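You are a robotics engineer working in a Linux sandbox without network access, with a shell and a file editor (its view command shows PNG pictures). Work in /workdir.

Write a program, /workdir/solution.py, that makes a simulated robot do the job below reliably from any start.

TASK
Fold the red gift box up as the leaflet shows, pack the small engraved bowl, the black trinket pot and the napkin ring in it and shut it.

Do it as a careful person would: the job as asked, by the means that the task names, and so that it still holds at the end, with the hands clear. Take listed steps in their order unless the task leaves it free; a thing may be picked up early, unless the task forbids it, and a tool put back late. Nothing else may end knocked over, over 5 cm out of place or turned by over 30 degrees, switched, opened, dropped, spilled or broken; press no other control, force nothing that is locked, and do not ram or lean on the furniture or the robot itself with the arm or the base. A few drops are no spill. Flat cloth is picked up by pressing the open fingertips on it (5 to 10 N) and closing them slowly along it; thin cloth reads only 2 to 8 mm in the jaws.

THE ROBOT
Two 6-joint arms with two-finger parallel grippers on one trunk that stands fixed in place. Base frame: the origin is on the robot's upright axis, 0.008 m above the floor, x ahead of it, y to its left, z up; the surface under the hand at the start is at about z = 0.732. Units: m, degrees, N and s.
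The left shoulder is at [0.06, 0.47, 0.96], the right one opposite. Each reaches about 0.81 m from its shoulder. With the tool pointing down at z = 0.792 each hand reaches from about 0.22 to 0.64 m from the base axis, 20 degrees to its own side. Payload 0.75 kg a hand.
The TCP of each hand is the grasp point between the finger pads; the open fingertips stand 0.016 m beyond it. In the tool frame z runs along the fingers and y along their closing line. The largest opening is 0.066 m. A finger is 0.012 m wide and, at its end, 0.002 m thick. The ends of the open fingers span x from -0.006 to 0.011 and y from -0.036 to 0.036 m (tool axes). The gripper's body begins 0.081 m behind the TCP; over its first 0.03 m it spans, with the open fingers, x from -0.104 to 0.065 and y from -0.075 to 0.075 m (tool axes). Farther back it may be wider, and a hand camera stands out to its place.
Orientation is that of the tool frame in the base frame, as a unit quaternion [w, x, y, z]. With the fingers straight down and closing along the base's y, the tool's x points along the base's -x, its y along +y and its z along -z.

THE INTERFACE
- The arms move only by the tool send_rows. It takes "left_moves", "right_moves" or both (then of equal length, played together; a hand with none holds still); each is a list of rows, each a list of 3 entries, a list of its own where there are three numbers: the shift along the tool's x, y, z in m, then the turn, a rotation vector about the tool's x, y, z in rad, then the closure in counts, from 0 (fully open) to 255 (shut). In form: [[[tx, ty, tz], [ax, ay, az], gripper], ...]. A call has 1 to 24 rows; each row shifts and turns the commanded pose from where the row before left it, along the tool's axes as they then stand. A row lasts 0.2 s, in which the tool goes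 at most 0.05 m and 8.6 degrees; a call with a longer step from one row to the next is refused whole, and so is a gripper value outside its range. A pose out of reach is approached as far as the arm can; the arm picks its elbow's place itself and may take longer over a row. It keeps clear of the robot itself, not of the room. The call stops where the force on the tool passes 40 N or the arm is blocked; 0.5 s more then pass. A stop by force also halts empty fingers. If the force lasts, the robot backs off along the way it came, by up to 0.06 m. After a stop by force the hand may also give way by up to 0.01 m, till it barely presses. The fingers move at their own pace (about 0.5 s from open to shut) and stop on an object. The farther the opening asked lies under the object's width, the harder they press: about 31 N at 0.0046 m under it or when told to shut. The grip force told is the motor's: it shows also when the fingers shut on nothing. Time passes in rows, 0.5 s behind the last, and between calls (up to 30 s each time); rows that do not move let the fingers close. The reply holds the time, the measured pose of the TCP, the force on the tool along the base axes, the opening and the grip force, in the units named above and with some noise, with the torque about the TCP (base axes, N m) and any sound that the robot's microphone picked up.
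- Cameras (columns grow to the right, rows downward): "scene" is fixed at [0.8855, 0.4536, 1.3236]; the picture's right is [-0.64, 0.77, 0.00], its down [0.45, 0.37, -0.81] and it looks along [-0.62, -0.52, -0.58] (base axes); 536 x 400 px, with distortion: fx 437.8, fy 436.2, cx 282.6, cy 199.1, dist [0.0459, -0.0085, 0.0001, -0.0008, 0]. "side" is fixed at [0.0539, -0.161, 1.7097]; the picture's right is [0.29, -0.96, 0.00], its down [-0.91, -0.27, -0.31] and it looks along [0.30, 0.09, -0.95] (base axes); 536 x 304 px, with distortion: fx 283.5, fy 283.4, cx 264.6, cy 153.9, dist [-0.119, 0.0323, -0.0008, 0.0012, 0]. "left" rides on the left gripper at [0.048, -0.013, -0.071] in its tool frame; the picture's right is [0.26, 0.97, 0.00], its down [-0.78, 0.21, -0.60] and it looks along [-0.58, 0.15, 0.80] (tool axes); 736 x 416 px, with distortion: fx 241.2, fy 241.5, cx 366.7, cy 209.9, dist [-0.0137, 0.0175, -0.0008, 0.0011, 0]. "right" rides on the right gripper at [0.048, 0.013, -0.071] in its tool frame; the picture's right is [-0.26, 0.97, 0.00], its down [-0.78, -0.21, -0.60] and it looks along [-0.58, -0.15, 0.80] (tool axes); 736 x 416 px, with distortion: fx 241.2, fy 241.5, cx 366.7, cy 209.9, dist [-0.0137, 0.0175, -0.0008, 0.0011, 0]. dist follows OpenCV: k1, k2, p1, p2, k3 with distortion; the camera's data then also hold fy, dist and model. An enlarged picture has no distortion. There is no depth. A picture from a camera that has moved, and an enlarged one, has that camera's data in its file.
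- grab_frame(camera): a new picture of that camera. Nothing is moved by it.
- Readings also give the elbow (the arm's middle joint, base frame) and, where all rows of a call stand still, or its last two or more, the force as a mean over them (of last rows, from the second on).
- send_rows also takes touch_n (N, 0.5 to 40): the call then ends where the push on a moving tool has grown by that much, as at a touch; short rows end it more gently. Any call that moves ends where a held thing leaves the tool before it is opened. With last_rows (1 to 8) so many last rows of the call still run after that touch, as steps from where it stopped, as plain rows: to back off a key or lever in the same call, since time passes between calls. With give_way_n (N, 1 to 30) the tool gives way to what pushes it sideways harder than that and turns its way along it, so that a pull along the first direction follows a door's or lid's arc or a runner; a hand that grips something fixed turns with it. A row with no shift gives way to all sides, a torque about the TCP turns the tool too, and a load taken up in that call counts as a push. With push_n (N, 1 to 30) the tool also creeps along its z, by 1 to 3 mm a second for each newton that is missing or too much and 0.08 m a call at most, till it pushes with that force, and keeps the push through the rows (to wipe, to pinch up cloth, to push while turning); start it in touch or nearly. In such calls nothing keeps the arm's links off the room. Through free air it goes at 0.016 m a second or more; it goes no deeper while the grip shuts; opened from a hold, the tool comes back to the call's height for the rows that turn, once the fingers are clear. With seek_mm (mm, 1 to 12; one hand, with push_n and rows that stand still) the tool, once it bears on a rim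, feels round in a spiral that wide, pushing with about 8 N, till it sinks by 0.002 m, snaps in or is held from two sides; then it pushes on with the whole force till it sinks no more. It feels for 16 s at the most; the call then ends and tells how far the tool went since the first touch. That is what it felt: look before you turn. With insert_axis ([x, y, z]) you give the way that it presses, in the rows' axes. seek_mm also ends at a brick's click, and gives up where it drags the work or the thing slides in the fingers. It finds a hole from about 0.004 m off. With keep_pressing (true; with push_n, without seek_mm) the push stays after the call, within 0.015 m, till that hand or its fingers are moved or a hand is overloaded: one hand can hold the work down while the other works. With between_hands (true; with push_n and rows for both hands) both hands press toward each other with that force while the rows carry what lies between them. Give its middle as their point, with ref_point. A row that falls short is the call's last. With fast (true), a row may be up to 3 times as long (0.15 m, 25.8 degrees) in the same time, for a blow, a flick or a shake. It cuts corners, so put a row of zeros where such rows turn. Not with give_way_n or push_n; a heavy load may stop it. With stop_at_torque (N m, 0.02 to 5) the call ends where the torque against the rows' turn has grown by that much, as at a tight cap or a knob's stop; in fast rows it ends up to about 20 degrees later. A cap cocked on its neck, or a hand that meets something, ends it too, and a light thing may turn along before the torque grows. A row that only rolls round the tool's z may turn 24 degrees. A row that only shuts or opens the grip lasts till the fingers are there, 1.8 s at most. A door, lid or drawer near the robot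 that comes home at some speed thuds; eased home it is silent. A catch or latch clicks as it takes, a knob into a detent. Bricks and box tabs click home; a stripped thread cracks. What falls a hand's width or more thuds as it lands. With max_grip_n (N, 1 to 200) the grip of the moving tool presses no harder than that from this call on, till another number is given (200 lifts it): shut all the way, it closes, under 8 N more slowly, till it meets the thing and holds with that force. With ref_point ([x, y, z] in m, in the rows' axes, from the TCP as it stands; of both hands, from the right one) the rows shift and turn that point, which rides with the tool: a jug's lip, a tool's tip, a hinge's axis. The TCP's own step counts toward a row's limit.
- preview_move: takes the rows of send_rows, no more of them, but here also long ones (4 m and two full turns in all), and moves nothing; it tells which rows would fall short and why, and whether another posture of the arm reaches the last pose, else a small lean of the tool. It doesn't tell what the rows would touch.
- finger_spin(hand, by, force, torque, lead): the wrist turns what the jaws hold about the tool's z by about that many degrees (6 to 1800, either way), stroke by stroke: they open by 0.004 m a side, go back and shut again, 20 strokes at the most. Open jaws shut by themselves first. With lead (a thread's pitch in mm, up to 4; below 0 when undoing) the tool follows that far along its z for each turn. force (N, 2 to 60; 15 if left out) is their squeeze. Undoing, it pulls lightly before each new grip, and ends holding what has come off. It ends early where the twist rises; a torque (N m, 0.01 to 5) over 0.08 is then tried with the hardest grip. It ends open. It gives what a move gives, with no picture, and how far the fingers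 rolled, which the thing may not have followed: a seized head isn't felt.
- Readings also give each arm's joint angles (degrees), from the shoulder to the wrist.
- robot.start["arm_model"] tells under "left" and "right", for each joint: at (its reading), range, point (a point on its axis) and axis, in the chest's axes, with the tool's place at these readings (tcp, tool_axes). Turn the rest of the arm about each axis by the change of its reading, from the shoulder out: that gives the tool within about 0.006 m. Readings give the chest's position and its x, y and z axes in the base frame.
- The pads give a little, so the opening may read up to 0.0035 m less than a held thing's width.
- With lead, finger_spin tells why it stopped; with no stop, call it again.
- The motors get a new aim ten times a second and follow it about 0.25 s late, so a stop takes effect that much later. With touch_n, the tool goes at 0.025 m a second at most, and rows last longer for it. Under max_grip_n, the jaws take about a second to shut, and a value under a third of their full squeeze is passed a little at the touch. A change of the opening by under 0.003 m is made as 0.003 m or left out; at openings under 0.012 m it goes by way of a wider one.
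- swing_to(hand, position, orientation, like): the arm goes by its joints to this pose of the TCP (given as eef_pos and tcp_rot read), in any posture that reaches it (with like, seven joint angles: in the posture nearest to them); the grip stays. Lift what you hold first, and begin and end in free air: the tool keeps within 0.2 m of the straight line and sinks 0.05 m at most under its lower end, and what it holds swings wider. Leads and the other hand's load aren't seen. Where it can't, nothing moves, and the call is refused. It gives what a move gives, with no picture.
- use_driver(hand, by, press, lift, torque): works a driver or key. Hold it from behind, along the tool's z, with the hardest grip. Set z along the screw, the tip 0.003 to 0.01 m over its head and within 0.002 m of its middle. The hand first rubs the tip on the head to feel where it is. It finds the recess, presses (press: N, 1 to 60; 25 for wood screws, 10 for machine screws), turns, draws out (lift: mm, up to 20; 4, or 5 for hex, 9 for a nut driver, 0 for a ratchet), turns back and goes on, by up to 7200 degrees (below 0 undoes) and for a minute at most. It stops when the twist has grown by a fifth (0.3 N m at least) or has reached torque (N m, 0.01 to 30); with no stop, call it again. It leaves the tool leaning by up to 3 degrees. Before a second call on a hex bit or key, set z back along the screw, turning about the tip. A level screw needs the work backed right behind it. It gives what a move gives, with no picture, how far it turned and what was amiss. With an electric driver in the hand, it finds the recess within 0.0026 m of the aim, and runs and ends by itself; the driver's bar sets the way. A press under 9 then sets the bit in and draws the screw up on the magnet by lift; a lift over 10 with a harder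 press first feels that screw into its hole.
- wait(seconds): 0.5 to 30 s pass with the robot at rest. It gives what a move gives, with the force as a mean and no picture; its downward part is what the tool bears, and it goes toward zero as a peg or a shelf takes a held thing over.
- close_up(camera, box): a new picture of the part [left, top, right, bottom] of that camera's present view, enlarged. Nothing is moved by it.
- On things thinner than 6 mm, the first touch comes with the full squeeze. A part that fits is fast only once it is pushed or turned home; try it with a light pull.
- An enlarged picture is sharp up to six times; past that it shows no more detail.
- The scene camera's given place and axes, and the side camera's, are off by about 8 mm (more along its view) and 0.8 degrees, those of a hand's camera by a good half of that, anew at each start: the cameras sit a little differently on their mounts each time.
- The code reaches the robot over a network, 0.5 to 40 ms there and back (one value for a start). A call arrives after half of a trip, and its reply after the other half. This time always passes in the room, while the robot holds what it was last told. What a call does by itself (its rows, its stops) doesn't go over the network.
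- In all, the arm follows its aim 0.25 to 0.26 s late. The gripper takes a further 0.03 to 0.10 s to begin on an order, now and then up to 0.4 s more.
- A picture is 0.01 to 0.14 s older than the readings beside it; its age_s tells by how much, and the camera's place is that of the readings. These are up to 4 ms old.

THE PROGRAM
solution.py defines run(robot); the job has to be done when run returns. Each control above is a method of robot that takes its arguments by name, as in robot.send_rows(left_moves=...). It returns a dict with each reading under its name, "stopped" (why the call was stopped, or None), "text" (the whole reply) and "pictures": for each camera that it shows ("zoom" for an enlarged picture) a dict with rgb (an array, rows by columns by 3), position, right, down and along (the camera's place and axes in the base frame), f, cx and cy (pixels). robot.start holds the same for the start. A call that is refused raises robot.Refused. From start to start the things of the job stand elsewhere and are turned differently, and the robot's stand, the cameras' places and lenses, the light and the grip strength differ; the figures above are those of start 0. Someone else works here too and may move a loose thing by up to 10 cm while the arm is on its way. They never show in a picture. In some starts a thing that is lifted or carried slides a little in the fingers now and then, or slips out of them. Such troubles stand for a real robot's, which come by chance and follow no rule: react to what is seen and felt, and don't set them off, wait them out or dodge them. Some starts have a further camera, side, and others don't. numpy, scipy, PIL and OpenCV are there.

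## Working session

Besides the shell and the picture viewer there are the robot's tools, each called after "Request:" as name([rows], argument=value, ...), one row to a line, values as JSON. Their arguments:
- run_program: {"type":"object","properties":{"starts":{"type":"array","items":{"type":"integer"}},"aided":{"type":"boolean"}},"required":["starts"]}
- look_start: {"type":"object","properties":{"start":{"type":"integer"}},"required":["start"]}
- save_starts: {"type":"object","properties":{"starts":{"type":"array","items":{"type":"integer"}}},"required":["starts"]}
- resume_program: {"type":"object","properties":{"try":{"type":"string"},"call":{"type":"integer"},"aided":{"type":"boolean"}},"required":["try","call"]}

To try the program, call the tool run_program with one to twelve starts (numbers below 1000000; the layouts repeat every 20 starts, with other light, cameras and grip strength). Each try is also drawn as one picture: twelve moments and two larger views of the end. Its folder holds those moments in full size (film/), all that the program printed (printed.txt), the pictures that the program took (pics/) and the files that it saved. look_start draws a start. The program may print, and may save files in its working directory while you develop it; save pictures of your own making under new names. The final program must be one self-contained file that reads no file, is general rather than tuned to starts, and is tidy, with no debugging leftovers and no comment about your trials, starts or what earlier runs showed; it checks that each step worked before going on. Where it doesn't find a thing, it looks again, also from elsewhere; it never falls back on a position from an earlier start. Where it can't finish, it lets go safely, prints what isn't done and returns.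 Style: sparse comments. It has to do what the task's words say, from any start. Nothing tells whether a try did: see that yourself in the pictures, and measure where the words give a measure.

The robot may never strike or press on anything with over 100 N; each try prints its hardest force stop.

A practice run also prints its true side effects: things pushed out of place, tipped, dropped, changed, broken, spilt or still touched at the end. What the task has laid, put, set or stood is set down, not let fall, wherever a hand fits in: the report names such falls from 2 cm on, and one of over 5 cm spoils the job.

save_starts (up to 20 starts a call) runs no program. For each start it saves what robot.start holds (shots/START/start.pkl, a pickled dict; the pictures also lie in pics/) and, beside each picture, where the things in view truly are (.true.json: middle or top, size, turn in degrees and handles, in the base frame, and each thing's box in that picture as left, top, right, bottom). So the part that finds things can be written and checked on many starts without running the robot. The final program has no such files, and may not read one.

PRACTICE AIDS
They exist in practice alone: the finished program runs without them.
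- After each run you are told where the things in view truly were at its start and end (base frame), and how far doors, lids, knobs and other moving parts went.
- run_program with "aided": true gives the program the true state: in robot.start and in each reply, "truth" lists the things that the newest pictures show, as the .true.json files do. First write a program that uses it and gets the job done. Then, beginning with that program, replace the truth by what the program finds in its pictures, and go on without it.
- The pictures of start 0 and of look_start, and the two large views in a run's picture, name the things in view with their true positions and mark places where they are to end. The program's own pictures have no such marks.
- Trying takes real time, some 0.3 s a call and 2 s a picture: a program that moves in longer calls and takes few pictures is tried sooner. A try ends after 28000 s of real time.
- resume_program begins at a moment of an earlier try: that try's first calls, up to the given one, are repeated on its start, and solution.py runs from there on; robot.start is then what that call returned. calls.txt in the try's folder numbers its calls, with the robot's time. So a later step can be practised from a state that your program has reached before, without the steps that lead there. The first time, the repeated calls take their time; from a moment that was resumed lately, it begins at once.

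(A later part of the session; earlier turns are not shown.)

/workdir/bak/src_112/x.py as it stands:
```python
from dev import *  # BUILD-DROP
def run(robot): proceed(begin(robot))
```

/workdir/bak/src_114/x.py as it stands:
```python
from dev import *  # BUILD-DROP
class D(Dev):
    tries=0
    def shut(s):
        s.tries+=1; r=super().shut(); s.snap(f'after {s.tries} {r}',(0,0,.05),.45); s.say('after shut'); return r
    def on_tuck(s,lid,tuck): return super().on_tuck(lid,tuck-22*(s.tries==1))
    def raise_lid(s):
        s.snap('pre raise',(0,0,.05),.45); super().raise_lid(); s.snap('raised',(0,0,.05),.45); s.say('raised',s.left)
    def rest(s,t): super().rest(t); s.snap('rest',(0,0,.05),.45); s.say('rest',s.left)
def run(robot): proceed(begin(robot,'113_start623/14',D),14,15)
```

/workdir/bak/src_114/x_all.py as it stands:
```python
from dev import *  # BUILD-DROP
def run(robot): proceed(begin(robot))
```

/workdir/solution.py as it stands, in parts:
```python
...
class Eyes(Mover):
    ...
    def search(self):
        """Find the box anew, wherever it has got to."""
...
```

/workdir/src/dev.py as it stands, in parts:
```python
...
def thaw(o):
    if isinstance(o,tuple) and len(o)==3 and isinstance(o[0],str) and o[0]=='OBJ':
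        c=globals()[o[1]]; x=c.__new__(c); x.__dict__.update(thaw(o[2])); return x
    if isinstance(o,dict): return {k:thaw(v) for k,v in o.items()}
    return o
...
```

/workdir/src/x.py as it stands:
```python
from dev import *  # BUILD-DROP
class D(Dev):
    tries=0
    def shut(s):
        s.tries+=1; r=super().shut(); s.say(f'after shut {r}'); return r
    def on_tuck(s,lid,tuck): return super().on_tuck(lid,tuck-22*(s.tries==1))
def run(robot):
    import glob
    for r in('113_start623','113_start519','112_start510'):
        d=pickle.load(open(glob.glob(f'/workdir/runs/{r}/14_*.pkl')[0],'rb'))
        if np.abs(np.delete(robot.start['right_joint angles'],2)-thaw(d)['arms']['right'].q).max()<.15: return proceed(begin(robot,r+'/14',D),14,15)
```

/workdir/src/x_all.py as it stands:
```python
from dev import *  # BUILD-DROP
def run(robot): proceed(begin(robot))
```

```bash
cd /workdir && python3 - <<'E'
import re
s=open('src/x.py').read()
s=s.replace("if np.abs(np.delete(robot.start['right_joint angles'],2)-thaw(d)['arms']['right'].q).max()<.15:","a=thaw(d)['arms']['right']\n        if np.abs(np.array(robot.start['right_joint angles'])[a.chain.real]-a.q).max()<.25:")
open('src/x.py','w').write(s)
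E
./bb; sed -n 66,80p src/d_arm.py
```

```text
        """Aim at where the hand is, with no force."""
        self.aim, self.lead, self.press, self.weight = self.q.copy(), np.zeros(6), np.zeros(3), np.zeros(3)

    def update(self, reply):
        joints = np.array(reply[self.hand + "_joint angles"], float)[self.chain.real]
        self.q = self.chain.ik(read_pose(reply, self.hand), joints)[0]
        self.width = reply[self.hand + "_width"]
        self.force = np.array(reply[self.hand + "_force"])

    @property
    def pose(self):
        return self.chain.fk(self.q + self.offsets)

    @property
    def goal(self):
```

Request:
resume_program(try="113_start519", call=637, aided=true)

```text
start 519: the program ran to its end; ended at 1477 s after 66 calls; force stops 0; side effects: none; picture: runs/119_start519/film.png
truly, at the start (base frame, m): red gift box middle [0.258, 0.208, 0.735], turned 4.0 degrees; small engraved bowl middle [0.463, -0.005, 0.745], turned -161.0 degrees; red gift box inside top [0.257, 0.21, 0.736], turned 4.0 degrees; black trinket pot middle [0.371, -0.173, 0.745], turned -134.0 degrees; napkin ring middle [0.316, -0.088, 0.745], turned 36.0 degrees; red gift box right side middle [0.38, 0.217, 0.735], turned to 0.0 degrees (shut 90.0, open 0.0); red gift box right front ear middle [0.389, 0.105, 0.735], turned to -0.0 degrees (shut 90.0, open 0.0); red gift box inner wall middle [0.271, 0.036, 0.735], turned to -0.0 degrees (shut 90.0, open 0.0); red gift box wall top middle [0.268, 0.065, 0.735], turned to -0.0 degrees (shut 90.0, open 0.0); red gift box front wall middle [0.266, 0.095, 0.735], turned to -0.0 degrees (shut 90.0, open 0.0); red gift box right back ear middle [0.372, 0.329, 0.735], turned to 0.0 degrees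 (shut 90.0, open 0.0); leaflet middle [0.646, 0.223, 0.866], turned -87.0 degrees; red gift box back wall middle [0.249, 0.321, 0.735], turned to -0.0 degrees (shut 90.0, open 0.0); red gift box left front ear middle [0.143, 0.087, 0.735], turned to -0.0 degrees (shut 90.0, open 0.0); red gift box left side middle [0.135, 0.199, 0.735], turned to 0.0 degrees (shut 90.0, open 0.0); red gift box right lid wing middle [0.353, 0.441, 0.735], turned to 0.0 degrees (shut 90.0, open 0.0)
truly, at the end (base frame, m): red gift box middle [0.38, -0.126, 0.735], turned -2.0 degrees; small engraved bowl middle [0.382, -0.148, 0.748], turned 92.0 degrees; red gift box inside top [0.38, -0.124, 0.736], turned -2.0 degrees; black trinket pot middle [0.436, -0.098, 0.748], turned -163.0 degrees; napkin ring middle [0.335, -0.095, 0.748], turned -9.0 degrees; red gift box wall top middle [0.377, -0.209, 0.788], turned to 91.9 degrees (shut 90.0, open 0.0); red gift box left front ear middle [0.309, -0.207, 0.761], turned to 89.6 degrees (shut 90.0, open 0.0); red gift box front wall middle [0.376, -0.213, 0.762], turned to 89.5 degrees (shut 90.0, open 0.0); red gift box inner wall middle [0.377, -0.206, 0.762], turned to 87.3 degrees (shut 90.0, open 0.0); red gift box lid flap middle [0.377, -0.201, 0.764], turned to 86.7 degrees (shut 90.0, open 0.0); red gift box right front ear middle [0.444, -0.212, 0.762], turned to 89.6 degrees (shut 90.0, open 0.0); red gift box left lid wing middle [0.29, -0.118, 0.766], turned to 96.5 degrees (shut 90.0, open 0.0); red gift box left side middle [0.284, -0.122, 0.762], turned to 90.1 degrees (shut 90.0, open 0.0); red gift box lid middle [0.38, -0.119, 0.787], turned to 93.0 degrees (shut 90.0, open 0.0); red gift box right lid wing middle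 [0.47, -0.126, 0.766], turned to 95.4 degrees (shut 90.0, open 0.0); red gift box right side middle [0.477, -0.13, 0.762], turned to 89.6 degrees (shut 90.0, open 0.0)
truly, parts that move: red gift box right side turns from 90 (shut) to 0 (open) degrees: 0 at the start, 0 to 145.9 on the way, 89.6 at the end; red gift box right front ear turns from 90 (shut) to 0 (open) degrees: -0 at the start, -26.7 to 150.2 on the way, 89.6 at the end; red gift box inner wall turns from 90 (shut) to 0 (open) degrees: -0 at the start, -0 to 103 on the way, 87.3 at the end; red gift box wall top turns from 90 (shut) to 0 (open) degrees: -0 at the start, -1.1 to 101.8 on the way, 91.9 at the end; red gift box front wall turns from 90 (shut) to 0 (open) degrees: -0 at the start, -0 to 90.6 on the way, 89.5 at the end; red gift box right back ear turns from 90 (shut) to 0 (open) degrees: 0 at the start, -26.6 to 149.6 on the way, 89.5 at the end; red gift box back wall turns from 90 (shut) to 0 (open) degrees: -0 at the start, -1 to 90.6 on the way, 87.7 at the end; red gift box left front ear turns from 90 (shut) to 0 (open) degrees: -0 at the start, -27.9 to 145.8 on the way, 89.6 at the end
END B=88 F=90 K=87 L=93 T=92
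```

Request:
resume_program(try="112_start510", call=636, aided=true)

```text
start 510: the program ran to its end; ended at 1494 s after 66 calls; force stops 0; side effects: none; picture: runs/120_start510/film.png
truly, at the start (base frame, m): red gift box middle [0.343, 0.128, 0.745], turned 20.0 degrees; small engraved bowl middle [0.274, -0.149, 0.756], turned -125.0 degrees; red gift box inside top [0.342, 0.13, 0.746], turned 20.0 degrees; black trinket pot middle [0.416, -0.207, 0.755], turned 72.0 degrees; napkin ring middle [0.535, -0.049, 0.755], turned 116.0 degrees; red gift box left side middle [0.227, 0.086, 0.745], turned to 0.0 degrees (shut 90.0, open 0.0); red gift box front wall middle [0.381, 0.021, 0.745], turned to -0.0 degrees (shut 90.0, open 0.0); red gift box back wall middle [0.304, 0.234, 0.745], turned to -0.0 degrees (shut 90.0, open 0.0); red gift box wall top middle [0.391, -0.007, 0.745], turned to -0.0 degrees (shut 90.0, open 0.0); red gift box right side middle [0.459, 0.17, 0.745], turned to 0.0 degrees (shut 90.0, open 0.0); red gift box left front ear middle [0.265, -0.02, 0.745], turned to -0.0 degrees (shut 90.0, open 0.0); red gift box left back ear middle [0.189, 0.192, 0.745], turned to 0.0 degrees (shut 90.0, open 0.0); red gift box inner wall middle [0.401, -0.034, 0.745], turned to -0.0 degrees (shut 90.0, open 0.0); red gift box right front ear middle [0.497, 0.064, 0.745], turned to -0.0 degrees (shut 90.0, open 0.0); red gift box right back ear middle [0.42, 0.276, 0.745], turned to 0.0 degrees (shut 90.0, open 0.0); red gift box lid middle [0.267, 0.336, 0.745], turned to -0.0 degrees (shut 90.0, open 0.0)
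truly, at the end (base frame, m): red gift box middle [0.373, -0.125, 0.745], turned 0.0 degrees; small engraved bowl middle [0.369, -0.157, 0.759], turned -57.0 degrees; red gift box inside top [0.373, -0.124, 0.746], turned 0.0 degrees; black trinket pot middle [0.419, -0.092, 0.758], turned 86.0 degrees; napkin ring middle [0.323, -0.095, 0.758], turned -81.0 degrees; red gift box wall top middle [0.373, -0.209, 0.798], turned to 93.3 degrees (shut 90.0, open 0.0); red gift box left front ear middle [0.305, -0.208, 0.771], turned to 89.6 degrees (shut 90.0, open 0.0); red gift box front wall middle [0.373, -0.212, 0.771], turned to 89.5 degrees (shut 90.0, open 0.0); red gift box lid flap middle [0.373, -0.201, 0.776], turned to 87.4 degrees (shut 90.0, open 0.0); red gift box inner wall middle [0.373, -0.205, 0.771], turned to 85.9 degrees (shut 90.0, open 0.0); red gift box right front ear middle [0.44, -0.209, 0.771], turned to 89.6 degrees (shut 90.0, open 0.0); red gift box lid middle [0.373, -0.118, 0.798], turned to 92.3 degrees (shut 90.0, open 0.0); red gift box left lid wing middle [0.282, -0.121, 0.777], turned to 92.3 degrees (shut 90.0, open 0.0); red gift box left side middle [0.277, -0.125, 0.771], turned to 89.6 degrees (shut 90.0, open 0.0); red gift box right lid wing middle [0.464, -0.122, 0.777], turned to 94.1 degrees (shut 90.0, open 0.0); red gift box right side middle [0.47, -0.126, 0.771], turned to 89.6 degrees (shut 90.0, open 0.0)
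truly, parts that move: red gift box left side turns from 90 (shut) to 0 (open) degrees: 0 at the start, 0 to 146 on the way, 89.6 at the end; red gift box front wall turns from 90 (shut) to 0 (open) degrees: -0 at the start, -0.1 to 90.5 on the way, 89.5 at the end; red gift box back wall turns from 90 (shut) to 0 (open) degrees: -0 at the start, -0.9 to 90.7 on the way, 87.6 at the end; red gift box wall top turns from 90 (shut) to 0 (open) degrees: -0 at the start, -3.6 to 104.9 on the way, 93.3 at the end; red gift box right side turns from 90 (shut) to 0 (open) degrees: 0 at the start, 0 to 146.1 on the way, 89.6 at the end; red gift box left front ear turns from 90 (shut) to 0 (open) degrees: -0 at the start, -27.2 to 147.7 on the way, 89.6 at the end; red gift box left back ear turns from 90 (shut) to 0 (open) degrees: 0 at the start, -27.1 to 147.2 on the way, 89.5 at the end; red gift box inner wall turns from 90 (shut) to 0 (open) degrees: -0 at the start, -0 to 110.1 on the way, 85.9 at the end
END B=88 F=90 K=87 L=92 T=93
```

```bash
cd /workdir && cat runs/119_*/log.txt runs/120_*/log.txt | sed -E 's/ (bowl|pot|ring|[fn](BE|FE|S|W))=[^ ]*//g'
```

```text
KEEP 14 637
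== 14 shutting the lid
639 see 0.89 394,-105,731y-1 B39 L3 | B=41 F=90 I=87 K=79 T=92 box=380,-111,735y-2
646 see 0.95 393,-104,731y-1 B38 L3 | 
669 see 0.64 395,-106,731y-1 B50 L47 K79 | B=44 K=61 L=52 box=382,-118,735y-2
671 after shut False | 
673 see 0.88 397,-111,731y-1 B50 L47 K79 | 
680 see 0.72 396,-111,731y-1 B45 L51 K76 | F=89
701 see 0.92 394,-120,731y-1 B89 L90 K76 nBE84 fBE84 | B=88 F=90 K=87 L=93 box=380,-126,735y-2
703 after shut True | 
END B=88 F=90 K=87 L=93 T=92
KEEP 14 636
== 14 shutting the lid
638 see 0.75 383,-112,745y-1 B38 L4 | B=40 F=90 I=86 K=78 T=93 box=373,-107,745y0
645 see 0.93 383,-112,745y-0 B37 L4 | 
668 see 0.77 386,-114,745y-1 B55 L52 K76 | B=52 K=59 L=54 box=376,-114,745y0
670 after shut False | 
672 see 0.84 387,-117,745y-1 B55 L52 K76 | 
679 see 0.80 386,-116,745y-1 B52 L54 K75 |
700 see 0.92 383,-130,745y-1 B86 L93 K75 nBE84 fBE85 | B=88 K=87 L=92 box=373,-125,745y0
702 after shut True | 
END B=88 F=90 K=87 L=92 T=93
```

```bash
cd /workdir && cp src/x.py src/x_miss.py && cp src/x_all.py src/x.py
./b 'range(20)' q | tail -22; rm -f log.txt; ./bfinal; cp solution.py bak/final_120.py; rm -rf bak/src_120; cp -r src bak/src_120
```

```text
0 rows 4696
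1 rows 4811
2 rows 4805
3 rows 4719
4 rows 4749
5 rows 4740
6 rows 4738
7 rows 4805
8 rows 4677
9 rows 4795
10 rows 4787
11 rows 4785
12 rows 4723
13 rows 4723
14 rows 4813
15 rows 4554
16 rows 4798
17 rows 4776
18 rows 4702
19 rows 4791
1704 solution.py
```

Request:
run_program(starts=[710,711,712,713,714,715,716,717,718,719])

```text
start 710: the program ran to its end; ended at 1468 s after 713 calls; force stops 1, the hardest at 40 N; side effects: none; picture: runs/121_start710/film.png
truly, at the start (base frame, m): red gift box middle [0.343, 0.128, 0.745], turned 20.0 degrees; small engraved bowl middle [0.274, -0.149, 0.756], turned -125.0 degrees; red gift box inside top [0.342, 0.13, 0.746], turned 20.0 degrees; black trinket pot middle [0.416, -0.207, 0.755], turned 72.0 degrees; napkin ring middle [0.535, -0.049, 0.755], turned 116.0 degrees; red gift box inner wall middle [0.401, -0.034, 0.745], turned to -0.0 degrees (shut 90.0, open 0.0); red gift box left front ear middle [0.265, -0.02, 0.745], turned to -0.0 degrees (shut 90.0, open 0.0); red gift box wall top middle [0.391, -0.007, 0.745], turned to -0.0 degrees (shut 90.0, open 0.0); red gift box left side middle [0.227, 0.086, 0.745], turned to 0.0 degrees (shut 90.0, open 0.0); red gift box front wall middle [0.381, 0.021, 0.745], turned to -0.0 degrees (shut 90.0, open 0.0); red gift box left back ear middle [0.189, 0.192, 0.745], turned to 0.0 degrees (shut 90.0, open 0.0); red gift box back wall middle [0.304, 0.234, 0.745], turned to -0.0 degrees (shut 90.0, open 0.0); red gift box right side middle [0.459, 0.17, 0.745], turned to 0.0 degrees (shut 90.0, open 0.0); red gift box right front ear middle [0.497, 0.064, 0.745], turned to -0.0 degrees (shut 90.0, open 0.0); red gift box left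 lid wing middle [0.16, 0.301, 0.745], turned to 0.0 degrees (shut 90.0, open 0.0); red gift box lid middle [0.267, 0.336, 0.745], turned to -0.0 degrees (shut 90.0, open 0.0)
truly, at the end (base frame, m): red gift box middle [0.379, -0.106, 0.745], turned 0.0 degrees; small engraved bowl middle [0.377, -0.132, 0.759], turned 152.0 degrees; red gift box inside top [0.379, -0.104, 0.746], turned 0.0 degrees; black trinket pot middle [0.331, -0.078, 0.758], turned 39.0 degrees; napkin ring middle [0.432, -0.077, 0.758], turned 101.0 degrees; red gift box wall top middle [0.379, -0.189, 0.798], turned to 93.8 degrees (shut 90.0, open 0.0); red gift box left front ear middle [0.311, -0.189, 0.771], turned to 89.6 degrees (shut 90.0, open 0.0); red gift box front wall middle [0.379, -0.193, 0.771], turned to 89.5 degrees (shut 90.0, open 0.0); red gift box inner wall middle [0.379, -0.185, 0.771], turned to 85.4 degrees (shut 90.0, open 0.0); red gift box lid flap middle [0.379, -0.181, 0.775], turned to 87.2 degrees (shut 90.0, open 0.0); red gift box right front ear middle [0.446, -0.189, 0.771], turned to 89.6 degrees (shut 90.0, open 0.0); red gift box left lid wing middle [0.288, -0.102, 0.777], turned to 94.4 degrees (shut 90.0, open 0.0); red gift box left side middle [0.282, -0.106, 0.771], turned to 89.7 degrees (shut 90.0, open 0.0); red gift box lid middle [0.379, -0.099, 0.797], turned to 92.6 degrees (shut 90.0, open 0.0); red gift box right lid wing middle [0.469, -0.102, 0.777], turned to 95.2 degrees (shut 90.0, open 0.0); red gift box right side middle [0.475, -0.106, 0.771], turned to 89.7 degrees (shut 90.0, open 0.0)
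truly, parts that move: red gift box inner wall turns from 90 (shut) to 0 (open) degrees: -0 at the start, -0 to 109.5 on the way, 85.4 at the end; red gift box left front ear turns from 90 (shut) to 0 (open) degrees: -0 at the start, -27.9 to 146.6 on the way, 89.6 at the end; red gift box wall top turns from 90 (shut) to 0 (open) degrees: -0 at the start, -0.4 to 100.1 on the way, 93.8 at the end; red gift box left side turns from 90 (shut) to 0 (open) degrees: 0 at the start, 0 to 146.7 on the way, 89.7 at the end; red gift box front wall turns from 90 (shut) to 0 (open) degrees: -0 at the start, -0.1 to 90.5 on the way, 89.5 at the end; red gift box left back ear turns from 90 (shut) to 0 (open) degrees: 0 at the start, -27.9 to 146.8 on the way, 89.5 at the end; red gift box back wall turns from 90 (shut) to 0 (open) degrees: -0 at the start, -1.7 to 90.5 on the way, 87.6 at the end; red gift box right side turns from 90 (shut) to 0 (open) degrees: 0 at the start, 0 to 146 on the way, 89.7 at the end
Trouble: a thing isn't where it was

start 711: the program ran to its end; ended at 1464 s after 713 calls; force stops 0; side effects: none; picture: runs/121_start711/film.png
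truly, at the start (base frame, m): red gift box middle [0.422, 0.003, 0.742], turned -14.0 degrees; small engraved bowl middle [0.322, -0.313, 0.752], turned -149.0 degrees; red gift box inside top [0.422, 0.005, 0.744], turned -14.0 degrees; black trinket pot middle [0.232, -0.185, 0.752], turned -85.0 degrees; napkin ring middle [0.5, -0.292, 0.753], turned -84.0 degrees; red gift box left side middle [0.303, 0.034, 0.742], turned to 0.0 degrees (shut 90.0, open 0.0); red gift box left front ear middle [0.275, -0.075, 0.742], turned to -0.0 degrees (shut 90.0, open 0.0); red gift box front wall middle [0.394, -0.106, 0.742], turned to -0.0 degrees (shut 90.0, open 0.0); red gift box wall top middle [0.387, -0.135, 0.742], turned to -0.0 degrees (shut 90.0, open 0.0); red gift box left back ear middle [0.331, 0.143, 0.742], turned to 0.0 degrees (shut 90.0, open 0.0); red gift box inner wall middle [0.379, -0.164, 0.742], turned to -0.0 degrees (shut 90.0, open 0.0); red gift box back wall middle [0.45, 0.113, 0.742], turned to -0.0 degrees (shut 90.0, open 0.0); red gift box right side middle [0.541, -0.027, 0.742], turned to 0.0 degrees (shut 90.0, open 0.0); red gift box right front ear middle [0.513, -0.136, 0.742], turned to -0.0 degrees (shut 90.0, open 0.0); red gift box left lid wing middle [0.368, 0.249, 0.742], turned to 0.0 degrees (shut 90.0, open 0.0); red gift box right back ear middle [0.569, 0.082, 0.742], turned to 0.0 degrees (shut 90.0, open 0.0)
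truly, at the end (base frame, m): red gift box middle [0.379, -0.11, 0.742], turned -1.0 degrees; small engraved bowl middle [0.384, -0.142, 0.755], turned -77.0 degrees; red gift box inside top [0.379, -0.108, 0.744], turned -1.0 degrees; black trinket pot middle [0.431, -0.085, 0.755], turned 103.0 degrees; napkin ring middle [0.33, -0.082, 0.756], turned -129.0 degrees; red gift box wall top middle [0.377, -0.193, 0.795], turned to 93.9 degrees (shut 90.0, open 0.0); red gift box left front ear middle [0.309, -0.192, 0.769], turned to 89.6 degrees (shut 90.0, open 0.0); red gift box front wall middle [0.377, -0.197, 0.769], turned to 89.5 degrees (shut 90.0, open 0.0); red gift box inner wall middle [0.377, -0.19, 0.769], turned to 85.3 degrees (shut 90.0, open 0.0); red gift box lid flap middle [0.377, -0.185, 0.769], turned to 86.1 degrees (shut 90.0, open 0.0); red gift box right front ear middle [0.444, -0.195, 0.769], turned to 89.6 degrees (shut 90.0, open 0.0); red gift box left side middle [0.282, -0.108, 0.769], turned to 89.8 degrees (shut 90.0, open 0.0); red gift box lid middle [0.379, -0.103, 0.793], turned to 93.7 degrees (shut 90.0, open 0.0); red gift box left lid wing middle [0.288, -0.104, 0.773], turned to 94.3 degrees (shut 90.0, open 0.0); red gift box right lid wing middle [0.469, -0.108, 0.773], turned to 94.4 degrees (shut 90.0, open 0.0); red gift box right side middle [0.475, -0.112, 0.769], turned to 89.7 degrees (shut 90.0, open 0.0)
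truly, parts that move: red gift box left side turns from 90 (shut) to 0 (open) degrees: 0 at the start, 0 to 146.8 on the way, 89.8 at the end; red gift box left front ear turns from 90 (shut) to 0 (open) degrees: -0 at the start, -27.9 to 145.6 on the way, 89.6 at the end; red gift box front wall turns from 90 (shut) to 0 (open) degrees: -0 at the start, -0.1 to 90.5 on the way, 89.5 at the end; red gift box wall top turns from 90 (shut) to 0 (open) degrees: -0 at the start, -0 to 102.3 on the way, 93.9 at the end; red gift box left back ear turns from 90 (shut) to 0 (open) degrees: 0 at the start, -27.9 to 146 on the way, 89.5 at the end; red gift box inner wall turns from 90 (shut) to 0 (open) degrees: -0 at the start, -0 to 99.7 on the way, 85.3 at the end; red gift box back wall turns from 90 (shut) to 0 (open) degrees: -0 at the start, -1.2 to 90.5 on the way, 87.7 at the end; red gift box right side turns from 90 (shut) to 0 (open) degrees: 0 at the start, 0 to 145.3 on the way, 89.7 at the end
Trouble: stopped in row 6 (right hand): the held thing left the tool; the commanded pose is now the measured one

start 712: the program ran to its end; ended at 1356 s after 654 calls; force stops 0; side effects: none; picture: runs/121_start712/film.png
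truly, at the start (base frame, m): red gift box middle [0.377, -0.009, 0.747], turned 2.0 degrees; small engraved bowl middle [0.304, -0.256, 0.758], turned -94.0 degrees; red gift box inside top [0.377, -0.007, 0.749], turned 2.0 degrees; black trinket pot middle [0.556, -0.155, 0.758], turned 83.0 degrees; napkin ring middle [0.416, -0.265, 0.757], turned -2.0 degrees; red gift box back wall middle [0.373, 0.105, 0.747], turned to -0.0 degrees (shut 90.0, open 0.0); red gift box left side middle [0.254, -0.013, 0.747], turned to 0.0 degrees (shut 90.0, open 0.0); red gift box left back ear middle [0.25, 0.1, 0.747], turned to 0.0 degrees (shut 90.0, open 0.0); red gift box front wall middle [0.381, -0.122, 0.747], turned to -0.0 degrees (shut 90.0, open 0.0); red gift box right side middle [0.5, -0.004, 0.747], turned to 0.0 degrees (shut 90.0, open 0.0); red gift box right back ear middle [0.496, 0.108, 0.747], turned to 0.0 degrees (shut 90.0, open 0.0); red gift box wall top middle [0.382, -0.152, 0.747], turned to -0.0 degrees (shut 90.0, open 0.0); red gift box left front ear middle [0.258, -0.125, 0.747], turned to -0.0 degrees (shut 90.0, open 0.0); red gift box lid middle [0.369, 0.213, 0.747], turned to 0.0 degrees (shut 90.0, open 0.0); red gift box right front ear middle [0.504, -0.117, 0.747], turned to -0.0 degrees (shut 90.0, open 0.0); red gift box inner wall middle [0.383, -0.181, 0.747], turned to -0.0 degrees (shut 90.0, open 0.0)
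truly, at the end (base frame, m): red gift box middle [0.383, -0.097, 0.747], turned 0.0 degrees; small engraved bowl middle [0.388, -0.13, 0.761], turned 1.0 degrees; red gift box inside top [0.383, -0.095, 0.749], turned 0.0 degrees; black trinket pot middle [0.432, -0.074, 0.761], turned 83.0 degrees; napkin ring middle [0.331, -0.074, 0.76], turned -46.0 degrees; red gift box wall top middle [0.383, -0.18, 0.8], turned to 93.2 degrees (shut 90.0, open 0.0); red gift box left front ear middle [0.316, -0.18, 0.774], turned to 89.6 degrees (shut 90.0, open 0.0); red gift box front wall middle [0.383, -0.183, 0.774], turned to 89.5 degrees (shut 90.0, open 0.0); red gift box inner wall middle [0.383, -0.176, 0.774], turned to 86.0 degrees (shut 90.0, open 0.0); red gift box lid flap middle [0.383, -0.172, 0.771], turned to 85.2 degrees (shut 90.0, open 0.0); red gift box right front ear middle [0.451, -0.18, 0.774], turned to 89.6 degrees (shut 90.0, open 0.0); red gift box left side middle [0.286, -0.097, 0.774], turned to 89.7 degrees (shut 90.0, open 0.0); red gift box lid middle [0.383, -0.09, 0.797], turned to 94.6 degrees (shut 90.0, open 0.0); red gift box left lid wing middle [0.291, -0.092, 0.776], turned to 91.3 degrees (shut 90.0, open 0.0); leaflet middle [0.618, 0.286, 0.878], turned -70.0 degrees; red gift box right lid wing middle [0.473, -0.092, 0.776], turned to 94.4 degrees (shut 90.0, open 0.0)
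truly, parts that move: red gift box back wall turns from 90 (shut) to 0 (open) degrees: -0 at the start, -0.9 to 90.5 on the way, 87.8 at the end; red gift box left side turns from 90 (shut) to 0 (open) degrees: 0 at the start, 0 to 146.8 on the way, 89.7 at the end; red gift box left back ear turns from 90 (shut) to 0 (open) degrees: 0 at the start, -27.9 to 146.1 on the way, 89.5 at the end; red gift box front wall turns from 90 (shut) to 0 (open) degrees: -0 at the start, -0 to 90.5 on the way, 89.5 at the end; red gift box right side turns from 90 (shut) to 0 (open) degrees: 0 at the start, 0 to 146.7 on the way, 89.7 at the end; red gift box right back ear turns from 90 (shut) to 0 (open) degrees: 0 at the start, -27.9 to 147.8 on the way, 89.5 at the end; red gift box wall top turns from 90 (shut) to 0 (open) degrees: -0 at the start, -0.7 to 97.5 on the way, 93.2 at the end; red gift box left front ear turns from 90 (shut) to 0 (open) degrees: -0 at the start, -27.9 to 147 on the way, 89.6 at the end

start 713: the program ran to its end; ended at 1387 s after 667 calls; force stops 0; side effects: none; picture: runs/121_start713/film.png
truly, at the start (base frame, m): red gift box middle [0.368, 0.084, 0.75], turned -2.0 degrees; small engraved bowl middle [0.269, -0.174, 0.76], turned -54.0 degrees; red gift box inside top [0.368, 0.085, 0.751], turned -2.0 degrees; black trinket pot middle [0.421, -0.197, 0.76], turned -34.0 degrees; napkin ring middle [0.528, -0.121, 0.76], turned 5.0 degrees; red gift box left side middle [0.245, 0.087, 0.75], turned to 0.0 degrees (shut 90.0, open 0.0); red gift box left front ear middle [0.242, -0.026, 0.75], turned to -0.0 degrees (shut 90.0, open 0.0); red gift box front wall middle [0.365, -0.03, 0.75], turned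 to -0.0 degrees (shut 90.0, open 0.0); red gift box wall top middle [0.364, -0.06, 0.75], turned to -0.0 degrees (shut 90.0, open 0.0); red gift box inner wall middle [0.363, -0.089, 0.75], turned to -0.0 degrees (shut 90.0, open 0.0); red gift box left back ear middle [0.248, 0.199, 0.75], turned to 0.0 degrees (shut 90.0, open 0.0); red gift box back wall middle [0.371, 0.197, 0.75], turned to -0.0 degrees (shut 90.0, open 0.0); red gift box right side middle [0.491, 0.08, 0.75], turned to 0.0 degrees (shut 90.0, open 0.0); red gift box right front ear middle [0.487, -0.032, 0.75], turned to -0.0 degrees (shut 90.0, open 0.0); red gift box right back ear middle [0.494, 0.193, 0.75], turned to 0.0 degrees (shut 90.0, open 0.0); red gift box left lid wing middle [0.261, 0.311, 0.75], turned to 0.0 degrees (shut 90.0, open 0.0)
truly, at the end (base frame, m): red gift box middle [0.375, -0.102, 0.75], turned 1.0 degrees; small engraved bowl middle [0.384, -0.134, 0.763], turned 38.0 degrees; red gift box inside top [0.375, -0.1, 0.751], turned 1.0 degrees; black trinket pot middle [0.429, -0.077, 0.763], turned -65.0 degrees; napkin ring middle [0.326, -0.075, 0.763], turned -55.0 degrees; red gift box wall top middle [0.376, -0.185, 0.803], turned to 90.9 degrees (shut 90.0, open 0.0); red gift box left front ear middle [0.309, -0.186, 0.776], turned to 89.6 degrees (shut 90.0, open 0.0); red gift box front wall middle [0.376, -0.189, 0.776], turned to 89.5 degrees (shut 90.0, open 0.0); red gift box inner wall middle [0.376, -0.181, 0.777], turned to 88.3 degrees (shut 90.0, open 0.0); red gift box lid flap middle [0.376, -0.177, 0.774], turned to 85.2 degrees (shut 90.0, open 0.0); red gift box right front ear middle [0.443, -0.184, 0.776], turned to 89.6 degrees (shut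 90.0, open 0.0); red gift box left side middle [0.278, -0.103, 0.776], turned to 89.9 degrees (shut 90.0, open 0.0); red gift box lid middle [0.375, -0.095, 0.799], turned to 94.6 degrees (shut 90.0, open 0.0); red gift box left lid wing middle [0.284, -0.098, 0.779], turned to 92.5 degrees (shut 90.0, open 0.0); red gift box right lid wing middle [0.466, -0.096, 0.779], turned to 92.7 degrees (shut 90.0, open 0.0); red gift box right side middle [0.472, -0.101, 0.776], turned to 89.7 degrees (shut 90.0, open 0.0)
truly, parts that move: red gift box left side turns from 90 (shut) to 0 (open) degrees: 0 at the start, 0 to 148.5 on the way, 89.9 at the end; red gift box left front ear turns from 90 (shut) to 0 (open) degrees: -0 at the start, -35.1 to 148.2 on the way, 89.6 at the end; red gift box front wall turns from 90 (shut) to 0 (open) degrees: -0 at the start, -0 to 90.5 on the way, 89.5 at the end; red gift box wall top turns from 90 (shut) to 0 (open) degrees: -0 at the start, -3.8 to 97.4 on the way, 90.9 at the end; red gift box inner wall turns from 90 (shut) to 0 (open) degrees: -0 at the start, -0 to 109.3 on the way, 88.3 at the end; red gift box left back ear turns from 90 (shut) to 0 (open) degrees: 0 at the start, -35 to 147.8 on the way, 89.5 at the end; red gift box back wall turns from 90 (shut) to 0 (open) degrees: -0 at the start, -2.5 to 90.5 on the way, 87.8 at the end; red gift box right side turns from 90 (shut) to 0 (open) degrees: 0 at the start, 0 to 145.2 on the way, 89.7 at the end

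start 714: the program ran to its end; ended at 1430 s after 694 calls; force stops 0; side effects: none; picture: runs/121_start714/film.png
truly, at the start (base frame, m): red gift box middle [0.437, 0.097, 0.745], turned -1.0 degrees; small engraved bowl middle [0.596, -0.129, 0.755], turned 17.0 degrees; red gift box inside top [0.437, 0.099, 0.747], turned -1.0 degrees; black trinket pot middle [0.297, -0.114, 0.756], turned -153.0 degrees; napkin ring middle [0.47, -0.234, 0.755], turned -134.0 degrees; red gift box back wall middle [0.44, 0.21, 0.745], turned to -0.0 degrees (shut 90.0, open 0.0); red gift box left back ear middle [0.317, 0.212, 0.745], turned to 0.0 degrees (shut 90.0, open 0.0); red gift box left side middle [0.314, 0.1, 0.745], turned to 0.0 degrees (shut 90.0, open 0.0); red gift box inner wall middle [0.433, -0.075, 0.745], turned to -0.0 degrees (shut 90.0, open 0.0); red gift box lid middle [0.442, 0.318, 0.745], turned to 0.0 degrees (shut 90.0, open 0.0); red gift box wall top middle [0.434, -0.046, 0.745], turned to -0.0 degrees (shut 90.0, open 0.0); red gift box left lid wing middle [0.33, 0.324, 0.745], turned to 0.0 degrees (shut 90.0, open 0.0); red gift box right back ear middle [0.563, 0.207, 0.745], turned to 0.0 degrees (shut 90.0, open 0.0); red gift box front wall middle [0.435, -0.016, 0.745], turned to -0.0 degrees (shut 90.0, open 0.0); red gift box right side middle [0.56, 0.094, 0.745], turned to 0.0 degrees (shut 90.0, open 0.0); red gift box left front ear middle [0.312, -0.013, 0.745], turned to -0.0 degrees (shut 90.0, open 0.0)
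truly, at the end (base frame, m): red gift box middle [0.388, -0.111, 0.745], turned -1.0 degrees; small engraved bowl middle [0.39, -0.141, 0.758], turned 76.0 degrees; red gift box inside top [0.388, -0.109, 0.747], turned -1.0 degrees; black trinket pot middle [0.44, -0.086, 0.759], turned -153.0 degrees; napkin ring middle [0.336, -0.083, 0.758], turned -179.0 degrees; red gift box wall top middle [0.386, -0.195, 0.798], turned to 93.9 degrees (shut 90.0, open 0.0); red gift box left front ear middle [0.319, -0.193, 0.772], turned to 89.6 degrees (shut 90.0, open 0.0); red gift box front wall middle [0.386, -0.198, 0.772], turned to 89.5 degrees (shut 90.0, open 0.0); red gift box lid flap middle [0.387, -0.186, 0.776], turned to 87.2 degrees (shut 90.0, open 0.0); red gift box inner wall middle [0.386, -0.191, 0.772], turned to 85.3 degrees (shut 90.0, open 0.0); red gift box right front ear middle [0.454, -0.196, 0.772], turned to 89.6 degrees (shut 90.0, open 0.0); red gift box left lid wing middle [0.297, -0.106, 0.777], turned to 91.8 degrees (shut 90.0, open 0.0); red gift box left side middle [0.291, -0.109, 0.772], turned to 89.8 degrees (shut 90.0, open 0.0); red gift box lid middle [0.388, -0.104, 0.798], turned to 92.5 degrees (shut 90.0, open 0.0); red gift box right lid wing middle [0.478, -0.109, 0.777], turned to 95.2 degrees (shut 90.0, open 0.0); red gift box right side middle [0.485, -0.113, 0.772], turned to 89.7 degrees (shut 90.0, open 0.0)
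truly, parts that move: red gift box back wall turns from 90 (shut) to 0 (open) degrees: -0 at the start, -0.3 to 90.5 on the way, 87.6 at the end; red gift box left back ear turns from 90 (shut) to 0 (open) degrees: 0 at the start, -27.9 to 149.2 on the way, 89.5 at the end; red gift box left side turns from 90 (shut) to 0 (open) degrees: 0 at the start, 0 to 146.6 on the way, 89.8 at the end; red gift box inner wall turns from 90 (shut) to 0 (open) degrees: -0 at the start, -0 to 99.6 on the way, 85.3 at the end; red gift box lid turns from 90 (shut) to 0 (open) degrees: 0 at the start, -1 to 92.5 on the way, 92.5 at the end; red gift box wall top turns from 90 (shut) to 0 (open) degrees: -0 at the start, -2.4 to 101 on the way, 93.9 at the end; red gift box left lid wing turns from 90 (shut) to 0 (open) degrees: 0 at the start, 0 to 156.9 on the way, 91.8 at the end; red gift box right back ear turns from 90 (shut) to 0 (open) degrees: 0 at the start, -36.8 to 147.8 on the way, 89.5 at the end

start 715: the program ran to its end; ended at 1404 s after 678 calls; force stops 0; side effects: none; picture: runs/121_start715/film.png
truly, at the start (base frame, m): red gift box middle [0.373, -0.013, 0.748], turned -10.0 degrees; small engraved bowl middle [0.39, -0.323, 0.758], turned 83.0 degrees; red gift box inside top [0.373, -0.012, 0.75], turned -10.0 degrees; black trinket pot middle [0.539, -0.315, 0.759], turned 85.0 degrees; napkin ring middle [0.541, -0.225, 0.759], turned -46.0 degrees; red gift box left side middle [0.252, 0.009, 0.748], turned to 0.0 degrees (shut 90.0, open 0.0); red gift box left back ear middle [0.273, 0.12, 0.748], turned to 0.0 degrees (shut 90.0, open 0.0); red gift box left front ear middle [0.232, -0.102, 0.748], turned to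 -0.0 degrees (shut 90.0, open 0.0); red gift box back wall middle [0.394, 0.098, 0.748], turned to -0.0 degrees (shut 90.0, open 0.0); red gift box front wall middle [0.353, -0.125, 0.748], turned to -0.0 degrees (shut 90.0, open 0.0); red gift box wall top middle [0.347, -0.154, 0.748], turned to -0.0 degrees (shut 90.0, open 0.0); red gift box inner wall middle [0.342, -0.183, 0.748], turned to -0.0 degrees (shut 90.0, open 0.0); red gift box right side middle [0.494, -0.036, 0.748], turned to 0.0 degrees (shut 90.0, open 0.0); red gift box left lid wing middle [0.303, 0.228, 0.748], turned to 0.0 degrees (shut 90.0, open 0.0); red gift box lid middle [0.413, 0.204, 0.748], turned to 0.0 degrees (shut 90.0, open 0.0); red gift box right back ear middle [0.514, 0.075, 0.748], turned to 0.0 degrees (shut 90.0, open 0.0)
truly, at the end (base frame, m): red gift box middle [0.378, -0.113, 0.748], turned -1.0 degrees; small engraved bowl middle [0.378, -0.141, 0.761], turned -7.0 degrees; red gift box inside top [0.378, -0.111, 0.75], turned -1.0 degrees; black trinket pot middle [0.33, -0.088, 0.762], turned 40.0 degrees; napkin ring middle [0.432, -0.088, 0.762], turned 135.0 degrees; red gift box wall top middle [0.376, -0.196, 0.801], turned to 91.3 degrees (shut 90.0, open 0.0); red gift box left front ear middle [0.309, -0.195, 0.775], turned to 89.6 degrees (shut 90.0, open 0.0); red gift box front wall middle [0.376, -0.199, 0.775], turned to 89.5 degrees (shut 90.0, open 0.0); red gift box inner wall middle [0.376, -0.192, 0.775], turned to 87.9 degrees (shut 90.0, open 0.0); red gift box lid flap middle [0.376, -0.188, 0.778], turned to 87.1 degrees (shut 90.0, open 0.0); red gift box right front ear middle [0.443, -0.197, 0.775], turned to 89.6 degrees (shut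 90.0, open 0.0); red gift box left lid wing middle [0.286, -0.107, 0.78], turned to 90.5 degrees (shut 90.0, open 0.0); red gift box left side middle [0.281, -0.111, 0.775], turned to 89.7 degrees (shut 90.0, open 0.0); red gift box lid middle [0.378, -0.105, 0.801], turned to 92.6 degrees (shut 90.0, open 0.0); red gift box right lid wing middle [0.469, -0.11, 0.78], turned to 91.7 degrees (shut 90.0, open 0.0); red gift box right side middle [0.474, -0.114, 0.775], turned to 89.6 degrees (shut 90.0, open 0.0)
truly, parts that move: red gift box left side turns from 90 (shut) to 0 (open) degrees: 0 at the start, 0 to 145.3 on the way, 89.7 at the end; red gift box left back ear turns from 90 (shut) to 0 (open) degrees: 0 at the start, -25.1 to 145.1 on the way, 89.5 at the end; red gift box left front ear turns from 90 (shut) to 0 (open) degrees: -0 at the start, -25.1 to 145.4 on the way, 89.6 at the end; red gift box back wall turns from 90 (shut) to 0 (open) degrees: -0 at the start, -0.7 to 90.5 on the way, 87.6 at the end; red gift box front wall turns from 90 (shut) to 0 (open) degrees: -0 at the start, -0 to 90.5 on the way, 89.5 at the end; red gift box wall top turns from 90 (shut) to 0 (open) degrees: -0 at the start, -0 to 100.1 on the way, 91.3 at the end; red gift box inner wall turns from 90 (shut) to 0 (open) degrees: -0 at the start, -0 to 112.4 on the way, 87.9 at the end; red gift box right side turns from 90 (shut) to 0 (open) degrees: 0 at the start, 0 to 144.9 on the way, 89.6 at the end

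start 716: the program ran to its end; ended at 1437 s after 697 calls; force stops 1, the hardest at 40 N; side effects: none; picture: runs/121_start716/film.png
truly, at the start (base frame, m): red gift box middle [0.346, 0.193, 0.745], turned -2.0 degrees; small engraved bowl middle [0.309, -0.2, 0.755], turned -93.0 degrees; red gift box inside top [0.346, 0.195, 0.747], turned -2.0 degrees; black trinket pot middle [0.556, -0.229, 0.756], turned 6.0 degrees; napkin ring middle [0.494, -0.062, 0.757], turned -151.0 degrees; red gift box inner wall middle [0.34, 0.021, 0.745], turned to -0.0 degrees (shut 90.0, open 0.0); red gift box wall top middle [0.341, 0.05, 0.745], turned to -0.0 degrees (shut 90.0, open 0.0); red gift box front wall middle [0.342, 0.08, 0.745], turned to -0.0 degrees (shut 90.0, open 0.0); red gift box left front ear middle [0.219, 0.085, 0.745], turned to -0.0 degrees (shut 90.0, open 0.0); red gift box left side middle [0.223, 0.198, 0.745], turned to 0.0 degrees (shut 90.0, open 0.0); red gift box right front ear middle [0.465, 0.076, 0.745], turned to -0.0 degrees (shut 90.0, open 0.0); red gift box right side middle [0.469, 0.189, 0.745], turned to 0.0 degrees (shut 90.0, open 0.0); red gift box back wall middle [0.35, 0.306, 0.745], turned to -0.0 degrees (shut 90.0, open 0.0); red gift box left back ear middle [0.227, 0.31, 0.745], turned to 0.0 degrees (shut 90.0, open 0.0); red gift box right back ear middle [0.473, 0.301, 0.745], turned to 0.0 degrees (shut 90.0, open 0.0); red gift box lid middle [0.354, 0.414, 0.745], turned to 0.0 degrees (shut 90.0, open 0.0)
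truly, at the end (base frame, m): red gift box middle [0.375, -0.117, 0.745], turned -1.0 degrees; small engraved bowl middle [0.378, -0.152, 0.758], turned -15.0 degrees; red gift box inside top [0.375, -0.115, 0.747], turned -1.0 degrees; black trinket pot middle [0.426, -0.091, 0.759], turned -25.0 degrees; napkin ring middle [0.323, -0.09, 0.76], turned 163.0 degrees; red gift box wall top middle [0.373, -0.2, 0.798], turned to 91.7 degrees (shut 90.0, open 0.0); red gift box left front ear middle [0.306, -0.199, 0.772], turned to 89.6 degrees (shut 90.0, open 0.0); red gift box front wall middle [0.373, -0.204, 0.772], turned to 89.5 degrees (shut 90.0, open 0.0); red gift box inner wall middle [0.373, -0.197, 0.772], turned to 87.5 degrees (shut 90.0, open 0.0); red gift box lid flap middle [0.373, -0.192, 0.77], turned to 85.4 degrees (shut 90.0, open 0.0); red gift box right front ear middle [0.44, -0.202, 0.772], turned to 89.6 degrees (shut 90.0, open 0.0); red gift box left side middle [0.278, -0.115, 0.772], turned to 89.8 degrees (shut 90.0, open 0.0); red gift box lid middle [0.375, -0.11, 0.795], turned to 94.4 degrees (shut 90.0, open 0.0); red gift box left lid wing middle [0.284, -0.111, 0.774], turned to 92.9 degrees (shut 90.0, open 0.0); red gift box right lid wing middle [0.466, -0.114, 0.774], turned to 93.3 degrees (shut 90.0, open 0.0); red gift box right side middle [0.471, -0.119, 0.772], turned to 89.6 degrees (shut 90.0, open 0.0)
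truly, parts that move: red gift box inner wall turns from 90 (shut) to 0 (open) degrees: -0 at the start, -0 to 99 on the way, 87.5 at the end; red gift box wall top turns from 90 (shut) to 0 (open) degrees: -0 at the start, -1.3 to 100.5 on the way, 91.7 at the end; red gift box front wall turns from 90 (shut) to 0 (open) degrees: -0 at the start, -0 to 90.5 on the way, 89.5 at the end; red gift box left front ear turns from 90 (shut) to 0 (open) degrees: -0 at the start, -26 to 146 on the way, 89.6 at the end; red gift box left side turns from 90 (shut) to 0 (open) degrees: 0 at the start, 0 to 145.6 on the way, 89.8 at the end; red gift box right front ear turns from 90 (shut) to 0 (open) degrees: -0 at the start, -23.5 to 148.3 on the way, 89.6 at the end; red gift box right side turns from 90 (shut) to 0 (open) degrees: 0 at the start, 0 to 144.7 on the way, 89.6 at the end; red gift box back wall turns from 90 (shut) to 0 (open) degrees: -0 at the start, -1.2 to 90.5 on the way, 87.8 at the end
Trouble: a thing isn't where it was
Trouble: stopped in row 6 (left hand): the force on the tool passed its limit at 40 N (the readings are from after the stop); the commanded pose is now the measured one

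start 717: the program ran to its end; ended at 1439 s after 705 calls; force stops 1, the hardest at 40 N; side effects: none; picture: runs/121_start717/film.png
truly, at the start (base frame, m): red gift box middle [0.443, 0.056, 0.749], turned 3.0 degrees; small engraved bowl middle [0.28, -0.258, 0.76], turned -167.0 degrees; red gift box inside top [0.443, 0.058, 0.75], turned 3.0 degrees; black trinket pot middle [0.314, -0.156, 0.759], turned -75.0 degrees; napkin ring middle [0.606, -0.182, 0.76], turned -163.0 degrees; red gift box left side middle [0.32, 0.049, 0.749], turned to 0.0 degrees (shut 90.0, open 0.0); red gift box left front ear middle [0.327, -0.063, 0.749], turned to -0.0 degrees (shut 90.0, open 0.0); red gift box left back ear middle [0.314, 0.161, 0.749], turned to 0.0 degrees (shut 90.0, open 0.0); red gift box front wall middle [0.45, -0.057, 0.749], turned to -0.0 degrees (shut 90.0, open 0.0); red gift box back wall middle [0.436, 0.169, 0.749], turned to -0.0 degrees (shut 90.0, open 0.0); red gift box wall top middle [0.452, -0.087, 0.749], turned to -0.0 degrees (shut 90.0, open 0.0); red gift box inner wall middle [0.453, -0.116, 0.749], turned to -0.0 degrees (shut 90.0, open 0.0); red gift box right side middle [0.566, 0.063, 0.749], turned to 0.0 degrees (shut 90.0, open 0.0); red gift box left lid wing middle [0.317, 0.274, 0.749], turned to 0.0 degrees (shut 90.0, open 0.0); red gift box right front ear middle [0.573, -0.049, 0.749], turned to -0.0 degrees (shut 90.0, open 0.0); red gift box right back ear middle [0.559, 0.176, 0.749], turned to 0.0 degrees (shut 90.0, open 0.0)
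truly, at the end (base frame, m): red gift box middle [0.385, -0.103, 0.749], turned 0.0 degrees; small engraved bowl middle [0.385, -0.136, 0.763], turned -97.0 degrees; red gift box inside top [0.385, -0.102, 0.75], turned 0.0 degrees; black trinket pot middle [0.337, -0.073, 0.762], turned -120.0 degrees; napkin ring middle [0.433, -0.077, 0.763], turned -148.0 degrees; red gift box wall top middle [0.384, -0.187, 0.801], turned to 93.8 degrees (shut 90.0, open 0.0); red gift box left front ear middle [0.317, -0.187, 0.775], turned to 89.6 degrees (shut 90.0, open 0.0); red gift box front wall middle [0.384, -0.19, 0.775], turned to 89.5 degrees (shut 90.0, open 0.0); red gift box inner wall middle [0.384, -0.183, 0.775], turned to 85.4 degrees (shut 90.0, open 0.0); red gift box lid flap middle [0.384, -0.179, 0.773], turned to 85.3 degrees (shut 90.0, open 0.0); red gift box right front ear middle [0.452, -0.187, 0.775], turned to 89.6 degrees (shut 90.0, open 0.0); red gift box left side middle [0.288, -0.103, 0.775], turned to 89.7 degrees (shut 90.0, open 0.0); red gift box left lid wing middle [0.294, -0.099, 0.778], turned to 92.7 degrees (shut 90.0, open 0.0); red gift box lid middle [0.385, -0.096, 0.798], turned to 94.5 degrees (shut 90.0, open 0.0); red gift box right lid wing middle [0.475, -0.1, 0.778], turned to 95.4 degrees (shut 90.0, open 0.0); red gift box right side middle [0.481, -0.104, 0.775], turned to 89.7 degrees (shut 90.0, open 0.0)
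truly, parts that move: red gift box left side turns from 90 (shut) to 0 (open) degrees: 0 at the start, 0 to 146.7 on the way, 89.7 at the end; red gift box left front ear turns from 90 (shut) to 0 (open) degrees: -0 at the start, -27.9 to 146.9 on the way, 89.6 at the end; red gift box left back ear turns from 90 (shut) to 0 (open) degrees: 0 at the start, -27.9 to 147.6 on the way, 89.5 at the end; red gift box front wall turns from 90 (shut) to 0 (open) degrees: -0 at the start, -0.1 to 90.5 on the way, 89.5 at the end; red gift box back wall turns from 90 (shut) to 0 (open) degrees: -0 at the start, -1.5 to 90.5 on the way, 87.8 at the end; red gift box wall top turns from 90 (shut) to 0 (open) degrees: -0 at the start, -1.8 to 103.4 on the way, 93.8 at the end; red gift box inner wall turns from 90 (shut) to 0 (open) degrees: -0 at the start, -0 to 109.7 on the way, 85.4 at the end; red gift box right side turns from 90 (shut) to 0 (open) degrees: 0 at the start, 0 to 146.8 on the way, 89.7 at the end

start 718: the program ran to its end; ended at 1355 s after 658 calls; force stops 0; side effects: none; picture: runs/121_start718/film.png
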